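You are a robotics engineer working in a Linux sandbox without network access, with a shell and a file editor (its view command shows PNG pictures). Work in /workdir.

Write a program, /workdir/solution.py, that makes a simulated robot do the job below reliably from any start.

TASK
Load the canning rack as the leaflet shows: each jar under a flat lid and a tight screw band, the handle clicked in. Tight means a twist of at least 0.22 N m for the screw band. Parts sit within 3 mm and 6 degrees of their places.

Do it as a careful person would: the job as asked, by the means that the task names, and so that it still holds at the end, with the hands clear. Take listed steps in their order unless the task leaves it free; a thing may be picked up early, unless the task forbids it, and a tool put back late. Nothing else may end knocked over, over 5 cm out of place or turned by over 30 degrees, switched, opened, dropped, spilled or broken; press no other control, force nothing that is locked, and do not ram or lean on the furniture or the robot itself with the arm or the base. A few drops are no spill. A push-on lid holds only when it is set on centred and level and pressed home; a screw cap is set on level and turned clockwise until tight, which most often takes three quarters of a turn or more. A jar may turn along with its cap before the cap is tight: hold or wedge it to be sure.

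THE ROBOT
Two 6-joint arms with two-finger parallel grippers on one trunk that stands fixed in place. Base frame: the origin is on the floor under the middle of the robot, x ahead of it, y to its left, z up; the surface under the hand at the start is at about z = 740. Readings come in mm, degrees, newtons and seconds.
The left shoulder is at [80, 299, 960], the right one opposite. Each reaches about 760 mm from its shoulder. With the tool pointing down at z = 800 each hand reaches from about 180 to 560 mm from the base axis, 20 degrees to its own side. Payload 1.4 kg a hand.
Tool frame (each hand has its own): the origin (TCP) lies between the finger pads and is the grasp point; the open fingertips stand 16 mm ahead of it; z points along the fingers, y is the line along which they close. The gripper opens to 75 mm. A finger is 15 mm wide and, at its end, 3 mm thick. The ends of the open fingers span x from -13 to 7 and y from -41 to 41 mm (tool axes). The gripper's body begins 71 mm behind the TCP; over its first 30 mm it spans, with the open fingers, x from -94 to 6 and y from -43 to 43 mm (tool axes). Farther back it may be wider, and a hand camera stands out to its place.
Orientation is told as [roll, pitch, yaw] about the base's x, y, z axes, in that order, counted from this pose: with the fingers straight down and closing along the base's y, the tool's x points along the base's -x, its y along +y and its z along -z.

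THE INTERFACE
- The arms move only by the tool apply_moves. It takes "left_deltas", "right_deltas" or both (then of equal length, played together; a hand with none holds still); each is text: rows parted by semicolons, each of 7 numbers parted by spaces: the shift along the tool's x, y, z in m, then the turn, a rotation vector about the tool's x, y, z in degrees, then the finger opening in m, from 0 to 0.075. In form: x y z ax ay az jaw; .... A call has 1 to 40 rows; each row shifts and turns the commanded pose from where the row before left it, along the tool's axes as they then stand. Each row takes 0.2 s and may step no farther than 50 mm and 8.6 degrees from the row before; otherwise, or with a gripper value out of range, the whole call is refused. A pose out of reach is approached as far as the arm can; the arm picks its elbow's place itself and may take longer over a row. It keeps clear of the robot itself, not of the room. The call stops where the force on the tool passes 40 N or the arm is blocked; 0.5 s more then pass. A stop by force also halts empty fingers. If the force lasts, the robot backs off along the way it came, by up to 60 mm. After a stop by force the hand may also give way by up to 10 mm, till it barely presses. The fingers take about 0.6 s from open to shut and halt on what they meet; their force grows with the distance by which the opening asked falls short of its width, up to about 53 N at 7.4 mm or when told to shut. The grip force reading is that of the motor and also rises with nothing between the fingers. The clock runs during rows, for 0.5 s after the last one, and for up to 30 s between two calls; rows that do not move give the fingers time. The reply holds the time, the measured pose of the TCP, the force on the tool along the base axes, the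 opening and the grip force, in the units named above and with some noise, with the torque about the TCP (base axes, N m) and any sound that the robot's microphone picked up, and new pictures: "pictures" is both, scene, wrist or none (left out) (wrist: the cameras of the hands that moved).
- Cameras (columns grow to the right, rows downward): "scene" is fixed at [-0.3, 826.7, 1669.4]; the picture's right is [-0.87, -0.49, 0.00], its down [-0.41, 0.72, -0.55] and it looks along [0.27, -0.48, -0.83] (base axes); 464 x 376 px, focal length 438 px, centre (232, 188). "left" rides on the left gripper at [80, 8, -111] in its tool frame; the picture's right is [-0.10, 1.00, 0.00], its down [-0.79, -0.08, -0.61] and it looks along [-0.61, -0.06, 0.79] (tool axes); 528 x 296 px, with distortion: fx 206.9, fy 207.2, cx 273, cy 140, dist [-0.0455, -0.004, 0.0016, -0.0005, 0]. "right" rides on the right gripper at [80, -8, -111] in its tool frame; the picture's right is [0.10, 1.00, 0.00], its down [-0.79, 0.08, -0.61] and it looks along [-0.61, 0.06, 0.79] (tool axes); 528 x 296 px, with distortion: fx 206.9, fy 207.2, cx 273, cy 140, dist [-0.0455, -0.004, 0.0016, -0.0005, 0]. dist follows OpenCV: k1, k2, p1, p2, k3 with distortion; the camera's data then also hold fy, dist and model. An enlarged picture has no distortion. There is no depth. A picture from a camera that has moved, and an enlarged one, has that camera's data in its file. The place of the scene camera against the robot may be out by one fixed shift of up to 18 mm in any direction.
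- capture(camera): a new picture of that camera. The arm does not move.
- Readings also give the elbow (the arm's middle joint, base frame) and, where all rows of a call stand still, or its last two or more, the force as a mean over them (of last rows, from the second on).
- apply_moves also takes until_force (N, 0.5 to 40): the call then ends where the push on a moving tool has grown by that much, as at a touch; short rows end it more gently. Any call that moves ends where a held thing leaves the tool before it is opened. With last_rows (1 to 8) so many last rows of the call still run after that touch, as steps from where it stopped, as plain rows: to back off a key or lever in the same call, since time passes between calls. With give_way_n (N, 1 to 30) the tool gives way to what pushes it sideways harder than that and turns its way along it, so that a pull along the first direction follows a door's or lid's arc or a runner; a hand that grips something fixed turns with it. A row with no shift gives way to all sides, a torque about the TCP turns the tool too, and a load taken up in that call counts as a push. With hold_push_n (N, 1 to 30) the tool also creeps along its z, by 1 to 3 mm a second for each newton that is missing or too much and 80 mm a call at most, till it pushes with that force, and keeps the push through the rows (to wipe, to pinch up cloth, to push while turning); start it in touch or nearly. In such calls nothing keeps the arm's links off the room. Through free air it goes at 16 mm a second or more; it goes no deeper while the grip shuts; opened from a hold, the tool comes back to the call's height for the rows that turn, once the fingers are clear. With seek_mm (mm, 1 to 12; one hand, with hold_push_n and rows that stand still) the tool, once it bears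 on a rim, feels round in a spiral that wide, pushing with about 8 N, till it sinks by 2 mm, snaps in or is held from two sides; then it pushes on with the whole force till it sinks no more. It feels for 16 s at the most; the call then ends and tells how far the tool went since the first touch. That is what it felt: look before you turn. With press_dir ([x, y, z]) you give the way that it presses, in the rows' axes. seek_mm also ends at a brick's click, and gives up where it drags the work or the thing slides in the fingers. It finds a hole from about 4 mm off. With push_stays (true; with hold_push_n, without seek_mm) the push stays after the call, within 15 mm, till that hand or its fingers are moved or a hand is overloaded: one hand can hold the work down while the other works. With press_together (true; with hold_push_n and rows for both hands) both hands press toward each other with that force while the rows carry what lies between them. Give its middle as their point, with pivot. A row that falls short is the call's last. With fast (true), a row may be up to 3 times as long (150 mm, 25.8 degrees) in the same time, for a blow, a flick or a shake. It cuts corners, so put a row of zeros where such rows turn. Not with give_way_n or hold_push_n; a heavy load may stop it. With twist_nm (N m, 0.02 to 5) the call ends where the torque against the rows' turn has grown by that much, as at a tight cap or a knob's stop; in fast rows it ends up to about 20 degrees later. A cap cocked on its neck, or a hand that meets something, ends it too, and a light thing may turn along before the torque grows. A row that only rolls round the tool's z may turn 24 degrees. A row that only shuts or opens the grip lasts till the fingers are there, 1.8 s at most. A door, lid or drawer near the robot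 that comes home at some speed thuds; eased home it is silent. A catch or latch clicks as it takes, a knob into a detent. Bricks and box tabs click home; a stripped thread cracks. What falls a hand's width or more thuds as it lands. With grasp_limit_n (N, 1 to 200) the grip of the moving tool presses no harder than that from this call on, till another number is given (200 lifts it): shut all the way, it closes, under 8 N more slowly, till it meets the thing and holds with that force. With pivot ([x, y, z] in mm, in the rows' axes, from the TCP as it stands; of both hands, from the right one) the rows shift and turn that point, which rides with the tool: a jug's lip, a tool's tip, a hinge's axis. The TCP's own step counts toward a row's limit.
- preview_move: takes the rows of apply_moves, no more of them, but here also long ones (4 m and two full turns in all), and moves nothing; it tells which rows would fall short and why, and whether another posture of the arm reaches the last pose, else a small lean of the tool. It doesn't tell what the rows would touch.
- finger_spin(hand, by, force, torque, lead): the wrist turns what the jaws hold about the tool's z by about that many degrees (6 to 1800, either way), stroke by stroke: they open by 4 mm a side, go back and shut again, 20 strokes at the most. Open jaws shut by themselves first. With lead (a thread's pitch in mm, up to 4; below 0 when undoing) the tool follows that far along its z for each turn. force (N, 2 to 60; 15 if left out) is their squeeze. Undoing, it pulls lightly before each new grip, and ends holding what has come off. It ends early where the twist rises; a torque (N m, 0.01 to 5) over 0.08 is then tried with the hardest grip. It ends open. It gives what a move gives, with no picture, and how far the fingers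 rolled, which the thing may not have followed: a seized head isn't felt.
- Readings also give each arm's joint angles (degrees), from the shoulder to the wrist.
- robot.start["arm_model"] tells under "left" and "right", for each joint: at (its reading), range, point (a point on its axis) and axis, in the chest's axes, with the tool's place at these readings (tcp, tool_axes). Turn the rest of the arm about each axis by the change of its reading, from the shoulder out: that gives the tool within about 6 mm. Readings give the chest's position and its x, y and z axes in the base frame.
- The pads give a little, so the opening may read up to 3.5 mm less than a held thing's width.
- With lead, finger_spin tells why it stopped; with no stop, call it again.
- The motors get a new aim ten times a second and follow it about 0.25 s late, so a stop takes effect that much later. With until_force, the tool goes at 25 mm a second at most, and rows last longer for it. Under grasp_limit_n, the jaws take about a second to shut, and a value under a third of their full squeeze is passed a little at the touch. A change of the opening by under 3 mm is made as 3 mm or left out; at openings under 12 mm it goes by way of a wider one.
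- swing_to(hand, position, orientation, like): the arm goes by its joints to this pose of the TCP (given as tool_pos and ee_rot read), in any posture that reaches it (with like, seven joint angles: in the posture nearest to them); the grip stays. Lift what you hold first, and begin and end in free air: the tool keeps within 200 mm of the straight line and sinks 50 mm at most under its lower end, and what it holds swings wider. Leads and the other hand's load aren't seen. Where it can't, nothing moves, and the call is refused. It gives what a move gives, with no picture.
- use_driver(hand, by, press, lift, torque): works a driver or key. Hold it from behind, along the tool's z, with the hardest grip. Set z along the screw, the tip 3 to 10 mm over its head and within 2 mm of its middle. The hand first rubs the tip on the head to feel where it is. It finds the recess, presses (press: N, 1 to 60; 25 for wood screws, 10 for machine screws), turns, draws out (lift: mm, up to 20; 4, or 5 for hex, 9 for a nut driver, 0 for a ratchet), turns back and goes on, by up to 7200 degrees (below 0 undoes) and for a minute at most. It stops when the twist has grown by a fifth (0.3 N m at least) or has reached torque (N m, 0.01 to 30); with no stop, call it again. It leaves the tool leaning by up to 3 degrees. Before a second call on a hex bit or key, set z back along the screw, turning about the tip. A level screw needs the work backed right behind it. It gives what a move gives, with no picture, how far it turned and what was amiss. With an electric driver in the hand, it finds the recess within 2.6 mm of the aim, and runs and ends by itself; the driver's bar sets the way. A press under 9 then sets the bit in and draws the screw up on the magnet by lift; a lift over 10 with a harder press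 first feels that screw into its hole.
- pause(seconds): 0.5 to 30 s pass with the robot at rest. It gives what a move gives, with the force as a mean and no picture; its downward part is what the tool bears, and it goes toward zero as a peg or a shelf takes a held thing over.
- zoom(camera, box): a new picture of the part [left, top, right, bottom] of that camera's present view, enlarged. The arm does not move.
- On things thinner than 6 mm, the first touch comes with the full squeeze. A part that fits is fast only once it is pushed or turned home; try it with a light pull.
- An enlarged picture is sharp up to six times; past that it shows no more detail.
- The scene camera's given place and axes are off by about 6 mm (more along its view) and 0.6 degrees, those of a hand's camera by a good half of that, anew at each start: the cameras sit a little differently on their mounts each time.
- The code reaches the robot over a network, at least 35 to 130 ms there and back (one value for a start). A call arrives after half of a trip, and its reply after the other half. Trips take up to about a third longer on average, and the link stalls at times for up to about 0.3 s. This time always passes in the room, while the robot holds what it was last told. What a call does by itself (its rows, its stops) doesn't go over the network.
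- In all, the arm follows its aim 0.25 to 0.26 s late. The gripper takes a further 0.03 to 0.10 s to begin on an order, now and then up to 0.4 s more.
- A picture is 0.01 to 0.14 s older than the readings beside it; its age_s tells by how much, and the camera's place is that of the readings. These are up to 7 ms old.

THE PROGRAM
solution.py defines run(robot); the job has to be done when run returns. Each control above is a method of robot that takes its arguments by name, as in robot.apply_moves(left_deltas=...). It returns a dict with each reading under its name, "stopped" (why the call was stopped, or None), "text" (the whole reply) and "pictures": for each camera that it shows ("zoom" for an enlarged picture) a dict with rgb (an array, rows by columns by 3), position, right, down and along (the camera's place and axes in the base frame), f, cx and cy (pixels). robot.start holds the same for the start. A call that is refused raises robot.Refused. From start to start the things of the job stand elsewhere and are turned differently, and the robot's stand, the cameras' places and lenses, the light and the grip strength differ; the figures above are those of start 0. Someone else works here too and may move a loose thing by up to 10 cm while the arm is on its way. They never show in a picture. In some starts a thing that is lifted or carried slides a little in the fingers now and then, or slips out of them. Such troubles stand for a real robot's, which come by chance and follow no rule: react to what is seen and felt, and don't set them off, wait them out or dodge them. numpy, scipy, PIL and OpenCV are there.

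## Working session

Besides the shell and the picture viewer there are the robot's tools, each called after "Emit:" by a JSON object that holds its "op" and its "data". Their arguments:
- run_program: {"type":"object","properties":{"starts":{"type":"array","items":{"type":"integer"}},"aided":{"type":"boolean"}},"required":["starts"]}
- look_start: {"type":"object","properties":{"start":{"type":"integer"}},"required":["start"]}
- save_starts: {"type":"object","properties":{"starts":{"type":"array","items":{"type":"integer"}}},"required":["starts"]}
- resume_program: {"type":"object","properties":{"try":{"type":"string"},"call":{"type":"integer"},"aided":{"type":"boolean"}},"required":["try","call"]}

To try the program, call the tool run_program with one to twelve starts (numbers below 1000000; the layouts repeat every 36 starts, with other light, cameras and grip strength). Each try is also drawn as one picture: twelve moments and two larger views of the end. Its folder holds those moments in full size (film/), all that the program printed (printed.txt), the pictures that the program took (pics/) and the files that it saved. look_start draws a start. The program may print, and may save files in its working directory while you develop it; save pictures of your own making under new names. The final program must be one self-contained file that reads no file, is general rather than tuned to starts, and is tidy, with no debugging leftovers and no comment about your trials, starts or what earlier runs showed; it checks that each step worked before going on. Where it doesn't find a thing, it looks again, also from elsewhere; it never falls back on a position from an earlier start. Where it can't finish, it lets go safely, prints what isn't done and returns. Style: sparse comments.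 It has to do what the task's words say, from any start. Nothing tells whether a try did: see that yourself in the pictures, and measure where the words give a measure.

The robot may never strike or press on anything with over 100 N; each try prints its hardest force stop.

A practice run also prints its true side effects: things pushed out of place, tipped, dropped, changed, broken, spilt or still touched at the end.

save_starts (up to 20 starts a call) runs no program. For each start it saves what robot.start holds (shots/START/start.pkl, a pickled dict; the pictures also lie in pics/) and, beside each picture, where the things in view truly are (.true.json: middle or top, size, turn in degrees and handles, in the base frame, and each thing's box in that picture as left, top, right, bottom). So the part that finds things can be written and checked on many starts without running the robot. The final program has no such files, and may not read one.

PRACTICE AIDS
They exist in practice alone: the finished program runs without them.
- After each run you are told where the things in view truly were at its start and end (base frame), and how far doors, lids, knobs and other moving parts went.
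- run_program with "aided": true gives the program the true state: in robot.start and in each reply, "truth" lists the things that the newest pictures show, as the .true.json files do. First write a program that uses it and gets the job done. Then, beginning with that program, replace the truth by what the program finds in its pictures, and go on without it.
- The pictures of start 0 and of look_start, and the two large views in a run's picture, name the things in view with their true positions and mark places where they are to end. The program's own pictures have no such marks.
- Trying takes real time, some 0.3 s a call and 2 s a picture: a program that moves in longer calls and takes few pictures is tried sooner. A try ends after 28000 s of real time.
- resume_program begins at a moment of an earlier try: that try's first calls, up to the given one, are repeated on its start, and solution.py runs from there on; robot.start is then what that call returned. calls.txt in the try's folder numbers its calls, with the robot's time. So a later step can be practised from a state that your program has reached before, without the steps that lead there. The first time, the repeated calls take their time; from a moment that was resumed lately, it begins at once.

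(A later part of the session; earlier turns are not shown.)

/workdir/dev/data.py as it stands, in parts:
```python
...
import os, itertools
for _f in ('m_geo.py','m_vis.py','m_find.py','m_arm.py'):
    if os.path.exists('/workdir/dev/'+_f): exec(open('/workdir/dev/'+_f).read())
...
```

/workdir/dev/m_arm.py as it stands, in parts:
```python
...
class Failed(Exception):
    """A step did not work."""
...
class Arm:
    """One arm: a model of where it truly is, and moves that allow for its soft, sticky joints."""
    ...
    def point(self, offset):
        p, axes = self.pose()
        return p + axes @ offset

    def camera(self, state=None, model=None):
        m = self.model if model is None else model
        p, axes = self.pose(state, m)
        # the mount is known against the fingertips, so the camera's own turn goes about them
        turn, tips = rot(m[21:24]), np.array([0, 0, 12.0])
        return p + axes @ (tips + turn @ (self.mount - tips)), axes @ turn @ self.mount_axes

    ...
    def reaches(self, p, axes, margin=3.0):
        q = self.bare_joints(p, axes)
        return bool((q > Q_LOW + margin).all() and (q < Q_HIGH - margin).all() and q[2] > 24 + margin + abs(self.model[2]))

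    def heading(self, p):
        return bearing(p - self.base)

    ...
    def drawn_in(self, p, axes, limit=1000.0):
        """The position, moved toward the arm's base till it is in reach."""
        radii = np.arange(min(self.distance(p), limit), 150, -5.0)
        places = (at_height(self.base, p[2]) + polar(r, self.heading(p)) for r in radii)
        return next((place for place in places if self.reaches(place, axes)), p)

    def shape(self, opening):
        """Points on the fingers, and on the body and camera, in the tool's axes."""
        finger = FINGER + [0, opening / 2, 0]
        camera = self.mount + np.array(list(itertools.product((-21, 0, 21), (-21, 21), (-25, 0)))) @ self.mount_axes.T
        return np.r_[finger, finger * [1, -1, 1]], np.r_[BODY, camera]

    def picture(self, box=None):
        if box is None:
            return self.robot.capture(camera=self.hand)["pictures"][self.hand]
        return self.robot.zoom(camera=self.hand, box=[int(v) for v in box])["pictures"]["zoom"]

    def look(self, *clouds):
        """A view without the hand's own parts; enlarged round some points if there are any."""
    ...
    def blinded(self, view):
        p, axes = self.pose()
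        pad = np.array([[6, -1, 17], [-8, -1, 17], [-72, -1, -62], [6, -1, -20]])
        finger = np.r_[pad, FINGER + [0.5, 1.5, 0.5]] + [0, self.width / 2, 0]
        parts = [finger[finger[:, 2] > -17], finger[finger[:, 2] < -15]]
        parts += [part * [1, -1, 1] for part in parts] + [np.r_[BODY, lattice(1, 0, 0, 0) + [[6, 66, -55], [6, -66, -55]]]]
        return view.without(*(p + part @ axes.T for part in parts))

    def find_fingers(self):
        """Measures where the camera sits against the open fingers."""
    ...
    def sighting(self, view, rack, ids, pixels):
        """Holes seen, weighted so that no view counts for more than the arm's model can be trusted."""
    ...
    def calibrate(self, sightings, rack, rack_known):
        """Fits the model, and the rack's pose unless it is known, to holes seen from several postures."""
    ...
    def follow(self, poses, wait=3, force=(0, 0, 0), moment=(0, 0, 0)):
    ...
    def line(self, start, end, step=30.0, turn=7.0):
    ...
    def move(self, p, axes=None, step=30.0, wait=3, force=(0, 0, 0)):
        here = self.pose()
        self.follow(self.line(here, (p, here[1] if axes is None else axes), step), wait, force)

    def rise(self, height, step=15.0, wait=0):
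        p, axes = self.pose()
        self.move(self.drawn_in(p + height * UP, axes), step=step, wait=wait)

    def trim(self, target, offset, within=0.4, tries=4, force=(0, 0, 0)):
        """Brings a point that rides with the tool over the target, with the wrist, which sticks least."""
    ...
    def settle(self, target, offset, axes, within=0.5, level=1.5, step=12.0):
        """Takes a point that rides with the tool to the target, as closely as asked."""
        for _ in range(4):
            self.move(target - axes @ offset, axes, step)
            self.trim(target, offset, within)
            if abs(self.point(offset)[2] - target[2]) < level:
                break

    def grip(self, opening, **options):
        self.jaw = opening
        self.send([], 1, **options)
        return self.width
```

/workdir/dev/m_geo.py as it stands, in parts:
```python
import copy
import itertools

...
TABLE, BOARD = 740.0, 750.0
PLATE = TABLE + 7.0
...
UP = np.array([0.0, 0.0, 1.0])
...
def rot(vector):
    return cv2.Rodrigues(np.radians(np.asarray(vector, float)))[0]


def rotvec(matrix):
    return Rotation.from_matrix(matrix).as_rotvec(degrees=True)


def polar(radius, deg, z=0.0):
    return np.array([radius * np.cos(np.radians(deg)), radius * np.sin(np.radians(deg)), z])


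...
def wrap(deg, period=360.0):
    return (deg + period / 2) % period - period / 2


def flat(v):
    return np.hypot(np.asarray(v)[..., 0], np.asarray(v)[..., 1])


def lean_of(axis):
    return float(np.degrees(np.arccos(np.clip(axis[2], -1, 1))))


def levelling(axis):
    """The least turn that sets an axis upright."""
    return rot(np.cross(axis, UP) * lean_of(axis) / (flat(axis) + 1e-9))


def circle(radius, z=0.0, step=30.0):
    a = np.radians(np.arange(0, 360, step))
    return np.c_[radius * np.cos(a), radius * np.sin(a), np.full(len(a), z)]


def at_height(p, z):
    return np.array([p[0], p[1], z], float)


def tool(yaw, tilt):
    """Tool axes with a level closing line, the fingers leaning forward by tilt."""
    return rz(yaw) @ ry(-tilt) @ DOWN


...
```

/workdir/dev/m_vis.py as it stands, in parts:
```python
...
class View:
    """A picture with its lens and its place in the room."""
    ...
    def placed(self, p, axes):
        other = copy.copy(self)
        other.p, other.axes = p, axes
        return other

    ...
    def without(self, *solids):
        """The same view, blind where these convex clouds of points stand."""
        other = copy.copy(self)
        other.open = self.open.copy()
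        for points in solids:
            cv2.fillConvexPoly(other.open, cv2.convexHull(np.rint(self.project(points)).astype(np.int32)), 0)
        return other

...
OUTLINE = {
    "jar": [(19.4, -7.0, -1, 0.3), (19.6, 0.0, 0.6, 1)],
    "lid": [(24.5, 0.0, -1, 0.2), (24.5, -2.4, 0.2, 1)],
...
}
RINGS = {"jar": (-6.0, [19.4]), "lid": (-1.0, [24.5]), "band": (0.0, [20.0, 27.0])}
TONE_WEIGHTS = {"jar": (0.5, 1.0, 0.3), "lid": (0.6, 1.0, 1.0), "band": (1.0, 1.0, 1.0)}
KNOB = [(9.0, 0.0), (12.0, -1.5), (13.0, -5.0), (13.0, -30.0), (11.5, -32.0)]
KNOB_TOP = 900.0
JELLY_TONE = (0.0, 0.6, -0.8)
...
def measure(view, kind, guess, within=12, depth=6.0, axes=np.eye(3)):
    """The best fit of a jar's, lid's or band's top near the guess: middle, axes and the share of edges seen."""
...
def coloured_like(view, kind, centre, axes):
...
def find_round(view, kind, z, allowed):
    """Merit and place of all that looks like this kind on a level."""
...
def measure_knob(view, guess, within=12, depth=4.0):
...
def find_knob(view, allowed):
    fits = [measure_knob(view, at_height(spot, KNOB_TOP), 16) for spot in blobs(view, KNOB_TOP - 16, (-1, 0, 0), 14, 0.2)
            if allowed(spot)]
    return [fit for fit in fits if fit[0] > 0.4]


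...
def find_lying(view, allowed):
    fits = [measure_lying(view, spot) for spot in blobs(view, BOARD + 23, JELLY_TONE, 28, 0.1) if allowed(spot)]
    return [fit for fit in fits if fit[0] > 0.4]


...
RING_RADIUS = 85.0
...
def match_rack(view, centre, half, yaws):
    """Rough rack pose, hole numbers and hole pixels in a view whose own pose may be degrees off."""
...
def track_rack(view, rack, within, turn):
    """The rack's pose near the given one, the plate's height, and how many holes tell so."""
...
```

View /workdir/dev/sheet.png

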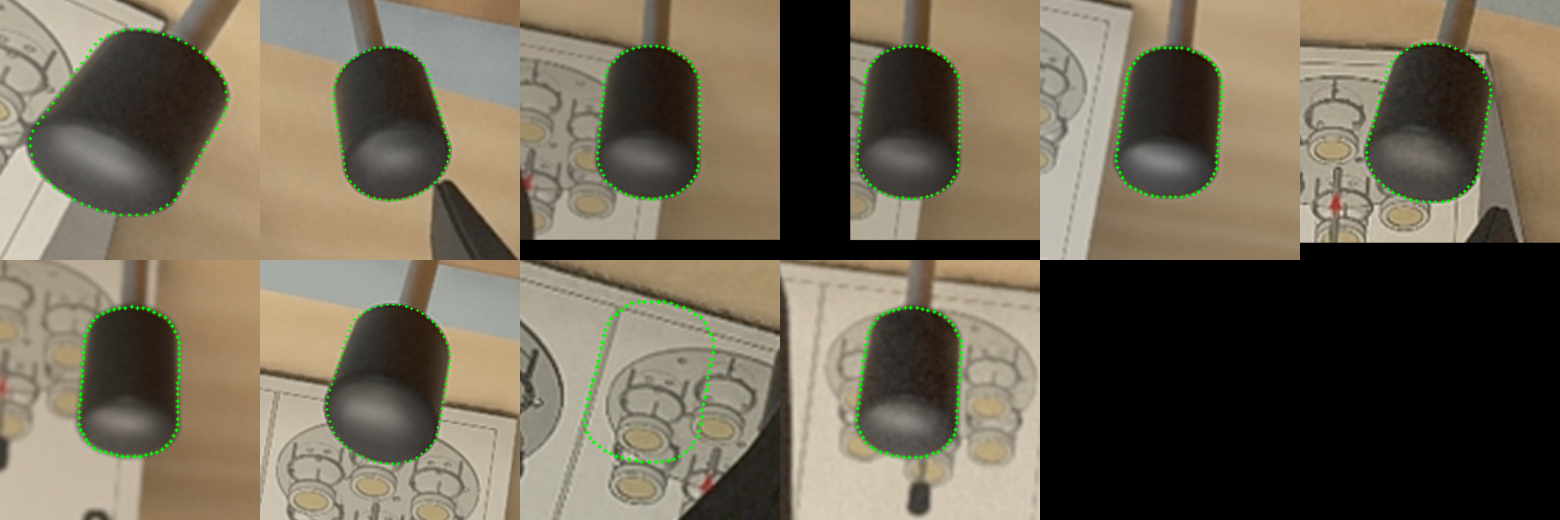

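```bash
cd /workdir/dev; python3 - <<'E'
s=open('m_vis.py').read()
s=s.replace("KNOB = [(9.0, 0.0), (12.0, -1.5), (13.0, -5.0), (13.0, -30.0), (11.5, -32.0)]","KNOB = [(10.0, 0.0), (12.5, -1.1), (13.6, -3.6), (13.6, -33.0), (12.5, -35.4), (10.0, -36.5)]").replace("KNOB_TOP = 900.0","KNOB_TOP = 910.0")
s=s.replace('"jar": [(19.4, -7.0, -1, 0.3), (19.6, 0.0, 0.6, 1)]','"jar": [(20.7, -7.0, -1, 0.3), (21.5, 0.0, 0.6, 1)]').replace('"jar": (-6.0, [19.4])','"jar": (-6.0, [20.5])')
open('m_vis.py','w').write(s)
E
cat > m_job.py <<'E'
# ---------------------------------------------------------------- knowing the table

RADIUS = {"jar": 28.0, "lid": 24.5, "band": 27.5, "handle": 14.0, "lying": 46.0, "post": 12.0}
HEIGHT = {"jar": 74.0, "lid": 5.0, "band": 14.0, "handle": 160.0}
LEVEL = {"jar": BOARD + 74, "lid": BOARD + 22, "band": BOARD + 10}
GRIP_DEPTH = {"jar": 30.0, "lid": 3.5, "band": 9.0, "handle": 27.0}
GRIP_WIDTH = {"jar": (51, 58), "lid": (44.5, 50), "band": (50.5, 56.5), "handle": (22, 30)}
RING_TOP, JAR_TOP = PLATE + 31, PLATE + 74
EMPTY, JAR, LID, BAND, TIGHT = range(5)
TILTS = (5, 10, 15, 20, 25, 30, 34, 38, 41, 44, 46)
# Hand, distance and bearing from the arm's base, height, tilt, turn of the hand
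JAR_VIEWS = [("left", 290, 25, 990, 0, 0), ("left", 430, 20, 990, 12, 0), ("left", 420, 48, 990, 15, 0),
             ("left", 270, 58, 990, 0, 0), ("left", 380, 72, 990, 10, 0), ("left", 480, 35, 980, 25, 0),
             ("left", 220, 35, 990, -8, 0), ("left", 400, 5, 1000, 15, 30)]
LID_VIEWS = [("left", 330, -40, 960, 0, 0), ("left", 450, -42, 940, 12, 0), ("left", 400, -60, 950, 8, 0),
             ("left", 470, -26, 940, 18, 0), ("left", 250, -55, 960, -5, 0), ("left", 520, -45, 920, 22, 0)]
RIGHT_VIEWS = [("right", 330, 25, 960, 0, 0), ("right", 450, 15, 940, 15, 0), ("right", 450, 35, 940, 15, 0),
               ("right", 430, 52, 940, 20, 0), ("right", 400, 50, 960, 0, 70), ("right", 400, 50, 960, 10, -30)]
FAR_VIEWS = [("right", 530, 15, 900, 22, 0), ("right", 530, 33, 900, 22, 0), ("right", 400, 5, 930, 5, 0)]
PARKED = {"left": ("left", 260, 45, 1010, 0, 0), "right": ("right", 250, -30, 1010, 0, 0)}


@dataclass(eq=False)
class Thing:
    kind: str
    place: np.ndarray
    merit: float = 1.0
    heading: float = 0.0
    lean: float = 0.0


def grip_point(kind, tilt):
    """Where the middle of a thing's top lies in the tool's axes when it is held well."""
    down = np.array([np.sin(np.radians(tilt)), 0, np.cos(np.radians(tilt))])
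    return np.array([min(tilt / 20, 1) * 3.5 - 0.5, 0, 15.5]) - GRIP_DEPTH[kind] * down


def solid(kind):
    if kind == "handle":
        return np.concatenate([circle(14), circle(14, -37)] + [circle(4, z, 90) for z in np.linspace(-60, -HEIGHT[kind], 6)])
    return np.r_[circle(RADIUS[kind]), circle(RADIUS[kind], -HEIGHT[kind])]


class Table:
    """What stands where, and how the arms get about without touching it."""

    def __init__(self, robot):
        self.left, self.right = Arm(robot, "left"), Arm(robot, "right")
        self.rack, self.plate = None, PLATE
        self.things, self.spots = [], []
        self.stage = [EMPTY] * 6
        self.working = self.right

    def ring(self, k, z):
        return at_height(self.rack, z + self.plate - PLATE) + polar(RING_RADIUS, self.rack[2] + 60 * k)

    def loose(self, kind):
        return [t for t in self.things if t.kind == kind]

    def obstacles(self, skip=None):
        rows = [(*t.place[:2], RADIUS[t.kind], t.place[2] + 28 * (t.kind == "lying")) for t in self.things]
        rows += [(*self.ring(k, 0)[:2], 29, JAR_TOP + 5) for k in range(6) if self.stage[k] > EMPTY]
        rows = [r for r in rows if skip is None or flat(r[:2] - skip[:2]) > 15]
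        return np.array(rows + [(0, 0, 0, 0) if self.rack is None else (*self.rack[:2], 125, RING_TOP)])

    def gap(self, arm, poses, obstacles, opening, carried=True):
        """The least distance between the hand, in any of these poses, and what stands about."""
        fingers, body = arm.shape(opening)
        local = np.r_[body, arm.held if carried else arm.held[:0], fingers]
        points = np.array([p + local @ axes.T for p, axes in poses])
        apart = np.maximum(flat(points[..., None, :2] - obstacles[:, :2]) - obstacles[:, 2], points[..., None, 2] - obstacles[:, 3])
        return min(apart.min(), points[:, :-len(fingers), 2].min() - BOARD)

    def travel(self, arm, p, axes, wait=4):
        """Moves through free air, as low and direct as what stands about allows."""
        if self.working is not arm:
            self.park(self.working)
            self.working = arm
        start, end, obstacles = arm.pose(), (arm.drawn_in(p, axes), axes), self.obstacles()
        wanted = min(20, self.gap(arm, [start], obstacles, arm.jaw), self.gap(arm, [end], obstacles, arm.jaw)) - 1
        paths = []
        for lift, lane in ((-999, 999), (0, 999), (30, 999), (60, 999), (30, 340), (100, 999), (100, 340), (160, 340)):
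            z = min(max(start[0][2], end[0][2]) + lift, 1030)
            raised = [(arm.drawn_in(at_height(q, max(q[2], z)), a, lane), a) for q, a in (start, end)]
            corners = [start] + [c for c, e in zip(raised, (start, end)) if np.linalg.norm(c[0] - e[0]) > 8] + [end]
            path = [pose for a, b in zip(corners, corners[1:]) for pose in arm.line(a, b, 40)]
            fine = [pose for a, b in zip(corners, corners[1:]) for pose in arm.line(a, b, 10)]
            paths.append((self.gap(arm, fine, obstacles, arm.jaw) - 50 * (not all(arm.reaches(*q, 0) for q in path)), path))
            if paths[-1][0] >= wanted:
                break
        gap, path = max(paths, key=lambda option: option[0])
        self.log("travel", len(paths), gap, wanted)  #D
        arm.follow(path, wait)

    def go(self, viewpoint, wait=5):
        hand, distance, turn, z, tilt, yaw = viewpoint
        arm = getattr(self, hand)
        self.travel(arm, at_height(arm.base, z) + polar(distance, turn), tool(turn + yaw, tilt), wait)
        return arm

    def park(self, arm):
        self.working = arm
        self.go(PARKED[arm.hand], 0)

    def standing(self):
        """The jars on the board and in the rack, which hide what is behind them."""
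        tops = [t.place for t in self.loose("jar")] + [self.ring(k, JAR_TOP + 3) for k in range(6) if self.stage[k] > EMPTY]
        return [top + solid("jar") for top in tops]

    def allowed(self, p):
        """On the table and within reach, but neither on the rack nor on the leaflet behind it."""
        dx, dy = p[:2] - self.rack[:2]
        near = min(self.left.distance(p), self.right.distance(p)) < 730
        return near and p[0] > 170 and np.hypot(dx, dy) > 130 and not (dx > 130 and -130 < dy < 170)

    def note(self, kind, merit, place, heading=0.0):
        same = [t for t in self.loose(kind) if flat(t.place - place) < 1.4 * RADIUS[kind] + 5]
        if all(merit > t.merit for t in same):
            self.things = [t for t in self.things if t not in same] + [Thing(kind, place, merit, heading)]

    def scan(self, view, kinds):
        for kind in kinds:
            if kind == "handle":
                found = find_knob(view, self.allowed)
            elif kind == "lying":
                found = find_lying(view.without(*self.standing()), self.allowed)
            else:
                found = find_round(view, kind, LEVEL[kind], self.allowed)
            for fit in found:
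                self.note(kind, *fit)
        self.log("scan", [(t.kind, t.place, t.merit) for t in self.things if t.kind in kinds])  #D

    def search(self, viewpoints, kinds, enough, enlarged=False):
        for viewpoint in viewpoints:
            if enough():
                break
            arm = self.go(viewpoint)
            for box in ([70, 0, 290, 135], [240, 0, 460, 135], [170, 90, 380, 215]) if enlarged else (None,):
                self.scan(arm.blinded(View(arm.picture(box), *arm.camera())), kinds)

    def forget(self, *kinds):
        self.things = [t for t in self.things if t.kind not in kinds]

    def aim_at(self, arm, target, yaw, tilt, distance, lowest):
        """Brings the camera to where the target shows in the free half of its picture."""
        for extra in range(0, 30, 3):
            axes = tool(arm.heading(target) + yaw, tilt + extra)
            p = target - axes @ (arm.mount + distance * np.array([-0.3, 0, 0.954]))
            p[2] = max(p[2], lowest)
            if arm.reaches(p, axes):
                break
        self.travel(arm, p, axes, 6)

    def rack_view(self, arm, radius=135):
        return arm.look(at_height(self.rack, PLATE) + circle(radius))

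    def calibrate_left(self):
        arm, sightings, fingers = self.left, [], False
        for distance, turn, tilt in ((300, -8, 0), (400, -8, 10), (300, 20, 0), (300, -35, 0), (230, -8, 0), (450, -8, 20)):
            self.go(("left", distance, turn, 1000, tilt, 0), 6)
            fingers = fingers or arm.find_fingers()
            view = arm.look()
            found = match_rack(view, arm.base + polar(distance + 90, turn), 260, np.arange(0, 60, 3))
            if found and fingers:
                sightings.append(arm.sighting(view, *found))
                self.rack, _ = arm.calibrate(sightings, found[0], False)
                break
        else:
            raise Failed("the rack is not to be seen")
        plans = [(70, 0, 300), (35, 15, 260), (0, 25, 240), (-70, 0, 300), (0, 0, 230), (-40, 10, 280), (0, -8, 300), (50, 5, 320)]
        for count, (yaw, tilt, distance) in enumerate(plans):
            if count >= 5 and len(sightings) >= 6:
                break
            self.aim_at(arm, at_height(self.rack, PLATE), yaw, tilt, distance, 885 if abs(yaw) < 30 else 935)
            view = self.rack_view(arm, 160 if count == 0 else 135)
            found = match_rack(view, self.rack, 190, self.rack[2] + np.array([-6, -3, 0, 3, 6]))
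            if found:
                sightings.append(arm.sighting(view, *found))
                self.rack, misfit = arm.calibrate(sightings, self.rack, False)
                self.log("cal", len(found[1]), self.rack, misfit)  #D
        if len(sightings) < 4:
            raise Failed("the rack shows too seldom to measure the arm by it")

    def calibrate_right(self):
        arm, sightings, views, fingers = self.right, [], [], False
        for viewpoint in RIGHT_VIEWS:
            self.go(viewpoint, 6)
            fingers = fingers or arm.find_fingers()
            views.append((arm.look(), arm.state()))
            view = self.rack_view(arm, 145 if sightings else 175)
            found = match_rack(view, self.rack, 210, self.rack[2] + np.array([-6, -3, 0, 3, 6]))
            if found:
                sightings.append(arm.sighting(view, *found))
                _, misfit = arm.calibrate(sightings, self.rack, True)
                self.log("cal right", len(found[1]), misfit)  #D
        for view, state in views[:4]:
            self.scan(view.placed(*arm.camera(state)), ("lid", "band"))

    def track(self, view, within=14, turn=3.0, least=4):
        rack, plate, count = track_rack(view.without(*self.standing()), self.rack, within, turn)
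        self.log("track", count, rack - self.rack, plate)  #D
        if count >= least:
            self.rack, self.plate = rack, plate
        return count >= least

    def find_rack(self):
        """Looks for the rack again, where it was and round about."""
        for yaw, tilt, distance in ((0, 0, 300), (40, 5, 300), (-40, 5, 300), (0, 15, 330)):
            self.aim_at(self.left, at_height(self.rack, PLATE), yaw, tilt, distance, 900 if len(self.left.held) == 0 else 950)
            if self.track(self.rack_view(self.left, 150), 20, 6.0, 6) or self.track(self.left.look(), 120, 28.0, 7):
                return
        raise Failed("the rack is not to be seen")

    def stance(self, arm, kind, place, tilts, lift=25.0, opening=75.0, across=None):
        """Cost, yaw and tilt of the best way for the hand to be round a thing at this place."""
        obstacles, best = self.obstacles(place), None
        for tilt in tilts:
            for turn in (0, 15, -15, 30, -30, 45, -45, 60, -60, 75, -75, 90, -90):
                yaw = arm.heading(place) + turn
                axes = tool(yaw, tilt)
                cost = abs(tilt - 10) + 0.15 * abs(turn) + (0 if across is None else 150 * abs(axes[:, 1] @ across))
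                p = place - axes @ grip_point(kind, tilt)
                if (best is None or cost < best[0]) and arm.reaches(p, axes) and arm.reaches(p + lift * UP, axes, 0):
                    gap = self.gap(arm, [(p, axes), (p + 15 * UP, axes)], obstacles, opening, False)
                    cost += 4 * max(0, 10 - gap)
                    if gap > 0 and (best is None or cost < best[0]):
                        best = cost, yaw, tilt
        return best

    def free_spots(self, near):
        """Level places where things have stood, and between them, with the roomiest and nearest first."""
        known = [s for s in self.spots if flat(s - near) < 330]
        places = [at_height((a + b) / 2, BOARD) for a, b in itertools.combinations_with_replacement(known, 2)]
        obstacles = self.obstacles()
        room = [(flat(p[:2] - obstacles[:, :2]) - obstacles[:, 2]).min() for p in places]
        order = np.argsort([self.left.distance(p) - 6 * min(r, 55) for p, r in zip(places, room)])
        return [places[i] for i in order if room[i] > 42]


E
cat > m_work.py <<'E'
# ---------------------------------------------------------------- the job

@dataclass
class Hold:
    """A thing in the hand: the middle of its top and its axis in the tool's axes, and where it came from."""
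    kind: str
    tilt: float
    top: np.ndarray
    axis: np.ndarray
    origin: np.ndarray


class Job(Table):
    def __init__(self, robot):
        super().__init__(robot)
        self.hold, self.handle_in = None, False

    def locate(self, arm, kind, guess, within=16, depth=6.0):
        reach = RADIUS[kind] + within + 4
        view = arm.look(guess + circle(reach, 4), guess + circle(reach, -40 if kind == "handle" else -10))
        if kind == "handle":
            merit, centre = measure_knob(view, guess, within, depth)
            self.log("locate", kind, centre, merit)  #D
            return (centre, UP) if merit > 0.45 else None
        centre, axes, share = measure(view, kind, guess, within, depth)
        self.log("locate", kind, centre, share, lean_of(axes[:, 2]), coloured_like(view, kind, centre, axes))  #D
        return (centre, axes[:, 2]) if share > 0.5 and coloured_like(view, kind, centre, axes) else None

    def holding(self, arm, kind):
        low, high = GRIP_WIDTH[kind]
        return low < arm.width < high

    def release(self, arm, opening=75.0):
        arm.grip(opening)
        arm.load, arm.held, self.hold = 0.0, arm.held[:0], None

    def pick(self, arm, thing, tilts):
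        """Looks at a thing from close by, takes it and lifts it a little."""
        kind, axis = thing.kind, UP
        above = GRIP_DEPTH[kind] + (35 if kind == "lid" else 28)
        arm.jaw = 75.0
        for _ in range(3):
            plan = self.stance(arm, kind, thing.place, tilts, across=axis * [1, 1, 0] if thing.lean > 5 else None)
            if plan is None:
                raise Failed(f"no way to grip the {kind}")
            axes, top = tool(*plan[1:]), grip_point(kind, plan[2])
            self.travel(arm, thing.place + above * UP - axes @ top, axes)
            found = self.locate(arm, kind, thing.place)
            if found is None:
                self.things.remove(thing)
                raise Failed(f"the {kind} is not where it was")
            same = flat(found[0] - thing.place) < 10 and (thing.lean > 5 or lean_of(found[1]) < 5)
            thing.place, axis, thing.lean = *found, lean_of(found[1])
            if same:
                break
        self.log("pick", kind, thing.place, plan)  #D
        place = thing.place + GRIP_DEPTH[kind] * (UP - axis)
        arm.settle(place + (GRIP_DEPTH[kind] + 6) * UP, top, axes, 2.0, 6.0, 20.0)
        arm.settle(place, top, axes, 1.0, {"lid": 1.0, "band": 1.8}.get(kind, 3.0))
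        self.log("at", arm.point(top) - place)  #D
        arm.grip(0.0)
        p, axes = arm.pose()
        self.log("width", arm.width)  #D
        if not self.holding(arm, kind):
            self.release(arm)
            arm.rise(above)
            raise Failed(f"the fingers missed the {kind}")
        self.things.remove(thing)
        if kind == "lid" and thing.place[2] > BOARD + 14:
            self.things.append(Thing("post", thing.place - 3 * UP))
        if kind in ("lid", "jar") or (kind == "band" and thing.lean < 3 and arm.distance(place) < 560):
            self.spots.append(thing.place)
        top, axis = (thing.place - p) @ axes * [1, 0, 1], axis @ axes * [1, 0, 1]
        self.hold = Hold(kind, plan[2], top, axis / np.linalg.norm(axis), thing.place)
        arm.load = {"jar": 2.5, "handle": 0.7}.get(kind, 0.0)
        arm.held = top + solid(kind) @ tool(0, plan[2])
        arm.rise(45 if kind == "handle" else 32, 10.0)

    def check_hold(self, arm, view):
        """Measures anew how the thing sits in the fingers."""
        hold, (p, axes) = self.hold, arm.pose()
        if not self.holding(arm, hold.kind):
            raise Failed(f"the {hold.kind} has slipped out")
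        centre, own, share = measure(view, hold.kind, p + axes @ hold.top, 8, 4.0, levelling(axes @ hold.axis).T)
        self.log("hold", hold.top, (centre - p) @ axes, share, rotvec(own))  #D
        if share > 0.55:
            hold.top, hold.axis = (centre - p) @ axes, own[:, 2] @ axes

    def put_down(self, arm, spots):
        """Sets the held thing on a free part of a board."""
        hold = self.hold
        for spot in spots:
            place = spot + HEIGHT[hold.kind] * UP
            plan = self.stance(arm, hold.kind, place, [hold.tilt])
            if plan:
                axes = tool(*plan[1:])
                self.travel(arm, place + 35 * UP - axes @ hold.top, axes, 1)
                arm.settle(place + 6 * UP, hold.top, axes, 2.0, 5.0)
                arm.move(place - 4 * UP - axes @ hold.top, axes, 4.0)
                self.things.append(Thing(hold.kind, at_height(arm.point(hold.top), place[2]), 2.0))
                self.release(arm)
                arm.rise(GRIP_DEPTH[hold.kind] + 25)
                return
        raise Failed(f"no room to put the {hold.kind} down")

    def fetch(self, kind, target):
        """Takes the handiest thing of a kind in a way that suits the target; brings it nearer first if need be."""
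        tilts = [t for t in TILTS if self.stance(self.left, kind, target, [t], 45, 64)]
        for _ in range(3):
            things = sorted(self.find(kind), key=lambda t: self.left.distance(t.place) + 400 * (t.merit < 0.45) + 10 * t.lean)
            thing = next((t for t in things if t.lean < 5 and self.stance(self.left, kind, t.place, tilts)), None)
            arm = self.left
            if thing:
                self.pick(arm, thing, tilts)
                if thing.lean < 5:
                    return
            else:
                options = [(plan[0] + 50 * (t.merit < 0.45), t, a) for t in things for a in (self.left, self.right)
                           for plan in [self.stance(a, kind, t.place, TILTS)] if plan]
                if not options:
                    self.draw_nearer(things[0])
                    continue
                _, thing, arm = min(options, key=lambda option: option[0])
                self.pick(arm, thing, TILTS)
            spots = self.free_spots(thing.place)
            self.put_down(arm, (s for s in spots if self.stance(self.left, kind, s + HEIGHT[kind] * UP, tilts)))
        raise Failed(f"no {kind} could be brought within reach")

    def draw_nearer(self, thing):
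        raise Failed(f"a {thing.kind} lies out of reach")

    def find(self, kind):
        """The loose things of a kind; the table is searched if none is known."""
        views = {"jar": JAR_VIEWS, "handle": JAR_VIEWS, "lid": LID_VIEWS, "band": LID_VIEWS[:4] + FAR_VIEWS}[kind]
        kinds = ("jar", "lying") if kind == "jar" else (kind,)

        def enough():
            return any(t.merit > 0.45 for k in kinds for t in self.loose(k))

        self.search(views, kinds, enough)
        self.search(views, kinds, lambda: any(self.loose(k) for k in kinds), True)
        self.search(LID_VIEWS[:4] + JAR_VIEWS[:4], kinds, lambda: any(self.loose(k) for k in kinds))
        if kind == "jar" and not self.loose("jar") and self.loose("lying"):
            self.stand_up(max(self.loose("lying"), key=lambda t: t.merit))
        if not self.loose(kind):
            raise Failed(f"no {kind} is to be seen")
        return self.loose(kind)

    def stand_up(self, thing):
        raise Failed("a jar lies on its side")

    def approach(self, target, yaw, ahead, above):
        """Carries the held thing to where the camera sees the target past it."""
        hold = self.hold
        axes = tool(yaw, hold.tilt)
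        offset = -axes @ [ahead, 0, above]
        self.travel(self.left, target + at_height(offset, max(offset[2], 0.9 * above)) - axes @ hold.top, axes)
        return axes

    def load_jar(self, k):
        arm = self.left
        self.fetch("jar", self.ring(k, JAR_TOP))
        hold = self.hold
        for attempt, shift in enumerate(([0, 0], [0, 0], [2.5, 0], [-2.5, 0], [0, 2.5], [0, -2.5])):
            plan = self.stance(arm, "jar", self.ring(k, JAR_TOP), [hold.tilt], 45, 64)
            if plan is None:
                raise Failed("the ring is out of reach")
            axes = self.approach(self.ring(k, JAR_TOP), plan[1], 20, 95)
            self.check_hold(arm, arm.look(arm.point(hold.top) + circle(38)))
            if not self.track(self.rack_view(arm).without(arm.point(hold.top) + 1.05 * solid("jar")), least=4 + attempt % 2):
                self.find_rack()
                self.approach(self.ring(k, JAR_TOP), plan[1], 0, 60)
            foot, ring = hold.top - HEIGHT["jar"] * hold.axis, self.ring(k, RING_TOP) + [*shift, 0]
            arm.settle(ring + 9 * UP, foot, axes, 0.7, 5.0, 20.0)
            arm.settle(ring + 2 * UP, foot, axes, 0.5, 9.0)
            self.log("over ring", arm.point(foot) - ring)  #D
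            arm.move(ring - 14 * UP - axes @ foot, axes, 5.0)
            self.log("in ring", arm.point(foot) - ring)  #D
            if arm.point(foot)[2] < ring[2] - 7:
                break
            arm.rise(30)
        else:
            raise Failed("the jar does not go into its ring")
        arm.settle(self.ring(k, PLATE - 3), foot, axes, 1.0, 20.0, 6.0)
        self.log("down", arm.point(foot) - self.ring(k, PLATE))  #D
        self.release(arm)
        self.stage[k] = JAR
        arm.rise(60, wait=4)
        found = self.locate(arm, "jar", self.ring(k, JAR_TOP), 8, 3.0)
        if found is None or flat(found[0] - self.ring(k, 0)) > 8:
            self.stage[k] = EMPTY
            self.review()

    def over_jar(self, k, yaw, below):
        """Carries a lid or band over a jar; gives the middle of the jar's top and the hand's axes that hold it level."""
        arm, hold = self.left, self.hold
        for _ in range(2):
            guess = self.ring(k, JAR_TOP + 2.4 * (below == "lid"))
            axes = self.approach(guess, yaw, 28, 42 + HEIGHT[hold.kind])
            view = arm.look(arm.point(hold.top) + circle(34), guess + circle(40), guess + circle(40, -10))
            self.check_hold(arm, view)
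            view = view.without(arm.point(hold.top) + 1.03 * solid(hold.kind))
            centre, own, share = measure(view, below, guess, 12, 3.0)
            self.log("target", below, centre, centre - guess, share, rotvec(own))  #D
            if share > 0.5 and coloured_like(view, below, centre, own):
                if lean_of(axes @ hold.axis) > 15:
                    raise Failed(f"the {hold.kind} has turned in the fingers")
                return centre, levelling(axes @ hold.axis) @ axes
            self.find_rack()
        raise Failed(f"the {below} in the rack is not to be seen")

    def load_lid(self, k):
        arm = self.left
        self.fetch("lid", self.ring(k, JAR_TOP))
        for _ in range(4):
            hold = self.hold
            plan = self.stance(arm, "lid", self.ring(k, JAR_TOP), [hold.tilt], 45, 64)
            if plan is None:
                raise Failed("the jar is out of reach")
            mouth, axes = self.over_jar(k, plan[1], "jar")
            tips = max(hold.axis @ (hold.top - [x, 0, 15.5]) for x in (-6, 5))
            rest = mouth + max(2.4, tips) * UP
            arm.settle(rest + 9 * UP, hold.top, axes, 0.6, 4.0, 15.0)
            arm.settle(rest + 3 * UP, hold.top, axes, 0.35, 2.0)
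            arm.settle(rest - 0.5 * UP, hold.top, axes, 0.35, 1.5)
            self.log("lid at", tips, arm.point(hold.top) - rest)  #D
            self.release(arm, 60.0)
            self.stage[k] = LID
            arm.jaw = 75.0
            arm.rise(45, 8.0, 4)
            found = self.locate(arm, "lid", mouth + 2.4 * UP, 14, 3.0)
            if found is None:
                self.stage[k] = JAR
                raise Failed("the lid did not stay on its jar")
            self.log("lid off", found[0] - mouth, lean_of(found[1]))  #D
            return

    def stroke_range(self, place, tilt, roll=0.0):
        """The yaws between which the hand can turn a band, with the jar leaning sideways by roll."""
        arm, obstacles, ends = self.left, self.obstacles(place), []
        for way in (1, -1):
            turn = -5
            while turn < 95:
                pose = self.band_pose(place, arm.heading(place) + way * (turn + 5), tilt, roll, grip_point("band", tilt))
                if not arm.reaches(*pose) or self.gap(arm, [pose], obstacles, 66, False) < 6:
                    break
                turn += 5
            ends.append(arm.heading(place) + way * turn)
        return ends

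    def band_pose(self, place, yaw, tilt, roll, top):
        """The tool's pose when it holds a band whose jar leans in its ring, standing on the edge of its foot."""
        lean, a = rot(polar(roll, yaw)), np.radians(abs(roll))
        pivot = self.plate + 29.5
        along = place[2] - self.plate - (29.5 - 28 * np.sin(a)) / np.cos(a)
        axes = lean @ tool(yaw, tilt)
        return at_height(place, pivot) + along * lean[:, 2] - axes @ top, axes

    def turn_band(self, place, tilt, top, start, end, press):
        yaws = np.linspace(start, end, int(abs(end - start) / 7.5) + 2)[1:]
        self.left.follow([self.band_pose(place, yaw, tilt, 0, top) for yaw in yaws], 2, -press * UP)

    def regrip(self, place, yaw, tilt):
        """Lets the band go, swings the open hand back and takes it anew."""
        arm, top = self.left, grip_point("band", tilt)
        arm.move(arm.pose()[0], wait=0)
        self.release(arm, 70.0)
        start, end = arm.pose(), self.band_pose(place, yaw, tilt, 0, top)
        middle = arm.point(top)
        poses = arm.line((middle, start[1]), (place, end[1]), 30, 8.0)
        arm.follow([(p - axes @ top, axes) for p, axes in poses], 2)
        arm.trim(place, top, 1.0)
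        if abs(arm.point(top)[2] - place[2]) > 2:
            arm.settle(place, top, end[1], 1.0, 2.0)
        arm.grip(0.0)
        self.log("regrip", arm.point(top) - place, arm.width)  #D
        if not self.holding(arm, "band"):
            raise Failed("the fingers missed the band on its jar")
        return top

    def twist(self, top):
        """The torque that the hand feels about the band's axis."""
        reply, (p, axes) = self.left.reply, self.left.pose()
        force = np.array(reply.get("left_mean force", reply["left_force"]), float)
        return np.array(reply["left_torque"]) - np.cross(axes @ top, force) / 1000

    def load_band(self, k):
        arm = self.left
        self.fetch("band", self.ring(k, JAR_TOP))
        hold = self.hold
        start, end = self.stroke_range(self.ring(k, JAR_TOP + 10), hold.tilt)
        start = min(start, arm.heading(self.ring(k, 0)) + 60)
        lid, axes = self.over_jar(k, start, "lid")
        riding, entered = lid + 14 * UP, lid + 6.5 * UP
        arm.settle(riding + 8 * UP, hold.top, axes, 0.6, 4.0, 15.0)
        arm.settle(riding + 2 * UP, hold.top, axes, 0.3, 2.0)
        for dz in (-2, -5, -8):
            arm.settle(riding + dz * UP, hold.top, axes, 0.3, 20.0)
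            self.log("band down", arm.point(hold.top) - entered)  #D
        self.stage[k] = BAND
        self.turn_band(entered, hold.tilt, hold.top, start, end, 6.0)
        self.log("first stroke", start - end, arm.point(hold.top) - entered, self.twist(hold.top))  #D
        arm.move(arm.pose()[0], wait=0)
        self.release(arm, 70.0)
        self.screw(k, lid, start - end)

    def band_height(self, k, lid):
        arm = self.left
        arm.jaw = 75.0
        arm.rise(40, 12.0, 4)
        found = self.locate(arm, "band", lid + 5 * UP, 12, 6.0)
        self.log("band height", found and found[0] - lid)  #D
        if found is None:
            raise Failed("the band did not stay on its jar")
        return found

    def screw(self, k, lid, turned):
        arm = self.left
        ranges = {tilt: self.stroke_range(lid + 4 * UP, tilt) for tilt in TILTS[:8]}
        tilt = max(ranges, key=lambda t: ranges[t][0] - ranges[t][1] - t)
        start, end = ranges[tilt]
        self.log("strokes", tilt, start - end)  #D
        for _ in range(5):
            place, axis = self.band_height(k, lid)
            left = (place[2] - lid[2] - 1.5) * 80
            if left < 60 and turned > 400:
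                break
            axes, top = tool(start, tilt), grip_point("band", tilt)
            self.travel(arm, place + 25 * UP - axes @ top, axes, 0)
            arm.settle(place, top, axes, 1.0, 2.0)
            count = int(np.ceil(min(max(left + 40, 440 - turned), 300 if lean_of(axis) > 3 else 999) / (start - end)))
            for n in range(count):
                top = self.regrip(place, start, tilt)
                place = at_height(place, max(place[2] - (start - end) / 80, lid[2] + 1.5))
                self.turn_band(place, tilt, top, start, end, 14.0)
                turned += start - end
                self.log("stroke", turned, arm.point(top) - lid, self.twist(top))  #D
            arm.move(arm.pose()[0], wait=0)
            self.release(arm, 70.0)
        else:
            raise Failed("the band does not go down its thread")
        self.tighten(k, place)

    def tighten(self, k, place):
        """Wedges the jar by leaning it in its ring, so that it can't turn along, and twists the band tight."""
        arm = self.left
        plans = [(min(a - b, 70) - 0.5 * tilt, tilt, way, (a + b) / 2 + min(a - b, 70) / 2, (a + b) / 2 - min(a - b, 70) / 2)
                 for tilt in TILTS[:9] for way in (1, -1) for a, b in [self.stroke_range(place, tilt, 16 * way)]]
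        _, tilt, way, start, end = max(plans)
        self.log("wedge plan", tilt, way, start - end)  #D
        axes, top = tool(start, tilt), grip_point("band", tilt)
        self.travel(arm, place + 25 * UP - axes @ top, axes, 0)
        arm.settle(place, top, axes, 1.0, 2.0)
        for _ in range(4):
            self.regrip(place, start, tilt)
            here, yaw, moment, twist = at_height(place, arm.point(top)[2]), start - 10, 0.0, 0.0
            arm.follow([self.band_pose(here, start - 10 * t, tilt, 13 * way * t, top) for t in (0.2, 0.4, 0.6, 0.8, 1)], 1, -12 * UP)
            while twist < 0.42 and yaw > end + 12:
                axis = arm.pose()[1] @ (UP @ tool(0, tilt))
                roll = way * min(max(lean_of(axis), 13) + 1, 19)
                moment = min(moment + 0.15, 0.75)
                arm.follow([self.band_pose(here, y, tilt, roll, top) for y in (yaw - 2.5, yaw - 5)], 2, -12 * UP, polar(way * moment, yaw - 5))
                yaw -= 5
                axis = arm.pose()[1] @ (UP @ tool(0, tilt))
                twist = self.twist(top) @ axis
                self.log("wedge", yaw - start, lean_of(axis), twist, self.twist(top), arm.reply.get("left_mean force"), self.peek(place))  #D
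            arm.follow([self.band_pose(here, yaw - 12 * t, tilt, roll * (1 - t), top) for t in np.linspace(0.15, 1, 7)], 2, -5 * UP)
            arm.settle(here, top, tool(yaw - 12, tilt), 0.6, 9.0)
            if twist >= 0.42:
                break
        else:
            raise Failed("the band does not get tight")
        self.release(arm, 70.0)
        self.stage[k] = TIGHT
        arm.jaw = 75.0
        arm.rise(40, 12.0, 4)
        self.locate(arm, "band", place, 12, 6.0)

    def review(self):
        raise Failed("review")

    def prepare(self):
        self.calibrate_left()
        self.search(JAR_VIEWS[:4], ("jar", "handle"), lambda: False)
        self.search(JAR_VIEWS[4:], ("jar", "handle"), lambda: self.loose("handle"))
        self.calibrate_right()

    def rings(self):
        return sorted(range(6), key=lambda k: self.left.distance(self.ring(k, 0)))
E
sed -i 's/^import itertools$/import itertools\nfrom dataclasses import dataclass/' m_geo.py
cat > m_dev.py <<'E'


import pickle, time, traceback
class Logged:
    def __init__(self, robot):
        self._r = robot; self.start = robot.start; self.Refused = robot.Refused; self._n = 0; self.note = None; self.clock = 0; self.truth = []
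        self._f = open('log.pkl', 'wb'); self._put('start', {}, robot.start)
    def _put(self, name, kw, r):
        d = dict(r); d['wall'] = time.time(); d['cpu'] = time.process_time(); d['note'] = self.note; self.note = None; d['pictures'] = {c: {k: v for k, v in p.items() if k != 'rgb'} for c, p in (r.get('pictures') or {}).items()}
        self.clock = r.get('clock', self.clock)
        if r.get('pictures'): self.truth = r.get('truth') or []
        pickle.dump((self._n, name, kw, d), self._f); self._f.flush()
    def __getattr__(self, name):
        fn = getattr(self._r, name)
        def call(**kw):
            self._n += 1
            r = fn(**kw); self._put(name, kw, r)
            if r.get('stopped') or 'sound' in r.get('text', '') or 'hear' in r.get('text', ''): LOG.write(f"{self._n} !! {r.get('stopped')} {[l for l in r['text'].splitlines() if 'sound' in l or 'hear' in l]}\n")
            return r
        return call
LOG = open('notes.txt', 'w', buffering=1); STATES = open('states.pkl', 'wb')
def fmt(v):
    if isinstance(v, (float, np.floating)): return f'{v:.2f}'
    if isinstance(v, np.ndarray): return '[' + ' '.join(f'{x:.{2 if np.abs(v).max() < 1.5 else 1}f}' for x in v.ravel()) + ']'
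    if isinstance(v, (list, tuple)): return '(' + ' '.join(map(fmt, v)) + ')'
    return str(v)
def _log(self, *a):
    r = self.left.robot; LOG.write(f'{r._n} {r.clock:.0f}s ' + ' '.join(map(fmt, a)) + '\n')
def _true(self, name, near):
    c = [t for t in self.left.robot.truth if name in t['name']]
    if not c: return None
    t = min(c, key=lambda t: flat(np.array(t['centre']) - near)); return [int(v) for v in t['centre'] + [t['yaw'], t['tilt']]]
def _peek(self, near):
    if not AIDED: return ''
    self.left.picture([200, 20, 340, 160]); j, b, r = _true(self, 'jelly', near), _true(self, 'band', near), _true(self, 'rack', near)
    return 'jar', j, 'band', b, 'rel', j and b and wrap(b[3] - j[3]), 'rack', r
def _save(self):
    strip = lambda a: {k: v for k, v in a.__dict__.items() if k not in ('robot', 'lens', 'reply')}
    d = {k: v for k, v in self.__dict__.items() if k not in ('left', 'right', 'working', 'things', 'hold')}
    pickle.dump((self.left.robot._n, dict(job=d, things=[t.__dict__ for t in self.things], working=self.working.hand, left=strip(self.left), right=strip(self.right))), STATES); STATES.flush()
def _load(self, st):
    self.__dict__.update(st['job']); self.things = [Thing(**t) for t in st['things']]; self.working = getattr(self, st['working'])
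    self.left.__dict__.update(st['left']); self.right.__dict__.update(st['right'])
Table.log, Table.peek, Table.true, Table.save, Table.restore = _log, _peek, _true, _save, _load
_look = Arm.look
def _look_logged(self, *c):
    self.robot.note = dict(camera=self.camera(), pose=self.pose(), width=self.width); return _look(self, *c)
Arm.look = _look_logged
AIDED = False
def begin(robot):
    global AIDED
    AIDED = 'truth' in robot.start
    if len(robot.start.get('pictures') or {}) < 3:
        robot.start = dict(robot.start, pictures={h: robot.capture(camera=h)['pictures'][h] for h in ('left', 'right')})
    return Job(Logged(robot))
def guarded(job, f, *a):
    job.save(); job.log('==', f.__name__, *a)
    try: f(*a); return True
    except Exception as e:
        job.log('EXC', traceback.format_exc() if not isinstance(e, Failed) else e); print(f.__name__, a, repr(e)); return False
E
cat > mk.sh <<'E'
#!/bin/bash
cd /workdir/dev; cat m_geo.py m_vis.py m_arm.py m_job.py m_work.py m_dev.py "$@" > /workdir/solution.py; python3 -m pyflakes ../solution.py 2>/dev/null || python3 -m py_compile ../solution.py
E
cat > t1.py <<'E'
def study(job, kind, thing):
    arm = job.left
    for yaw, tilt in ((0,5),(75,5),(-75,5),(0,30)):
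        axes = tool(arm.heading(thing.place)+yaw, tilt); p = thing.place + (GRIP_DEPTH[kind]+32)*UP - axes@grip_point(kind,tilt)
        if not arm.reaches(p,axes): continue
        job.travel(arm,p,axes,6); f = job.locate(arm,kind,thing.place,10,20.); job.log('STUDY',kind,yaw,tilt,job.true(NAMES[kind],thing.place))
        if f: thing.place = f[0]
    axes = tool(arm.heading(thing.place),0); tip = np.array([0,0,15.5]); arm.grip({'jar':41,'lid':40,'band':43}[kind])
    arm.settle(thing.place+8*UP,tip,axes,.5,3); arm.move(thing.place-8*UP-axes@tip,axes,2.,wait=4)
    f = job.locate(arm,kind,thing.place,8,20.); p,a = arm.pose(); job.log('TOUCH',kind,f and (f[0]-p)@a,arm.point(tip),arm.reply.get('left_mean force'))
    arm.rise(50); arm.grip(75)
NAMES={'jar':'jelly','lid':'lid','band':'band'}
def run(robot):
    job = begin(robot)
    if not guarded(job, job.prepare): return
    job.log('things',[(t.kind,t.place,t.merit) for t in job.things])
    for kind in ('lid','band','jar'):
        guarded(job, study, job, kind, min([t for t in job.loose(kind) if t.merit>.6 and (kind!='band' or all(flat(t.place-u.place)>60 for u in job.loose('lid')))], key=lambda t: job.left.distance(t.place)))
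    R = job.rings()
    for k in R[:2]: guarded(job, job.load_jar, k)
    for k in R[:2]: guarded(job, job.load_lid, k)
    job.save(); job.log('end')
E
./mk.sh t1.py
```

```text
(no output)
```

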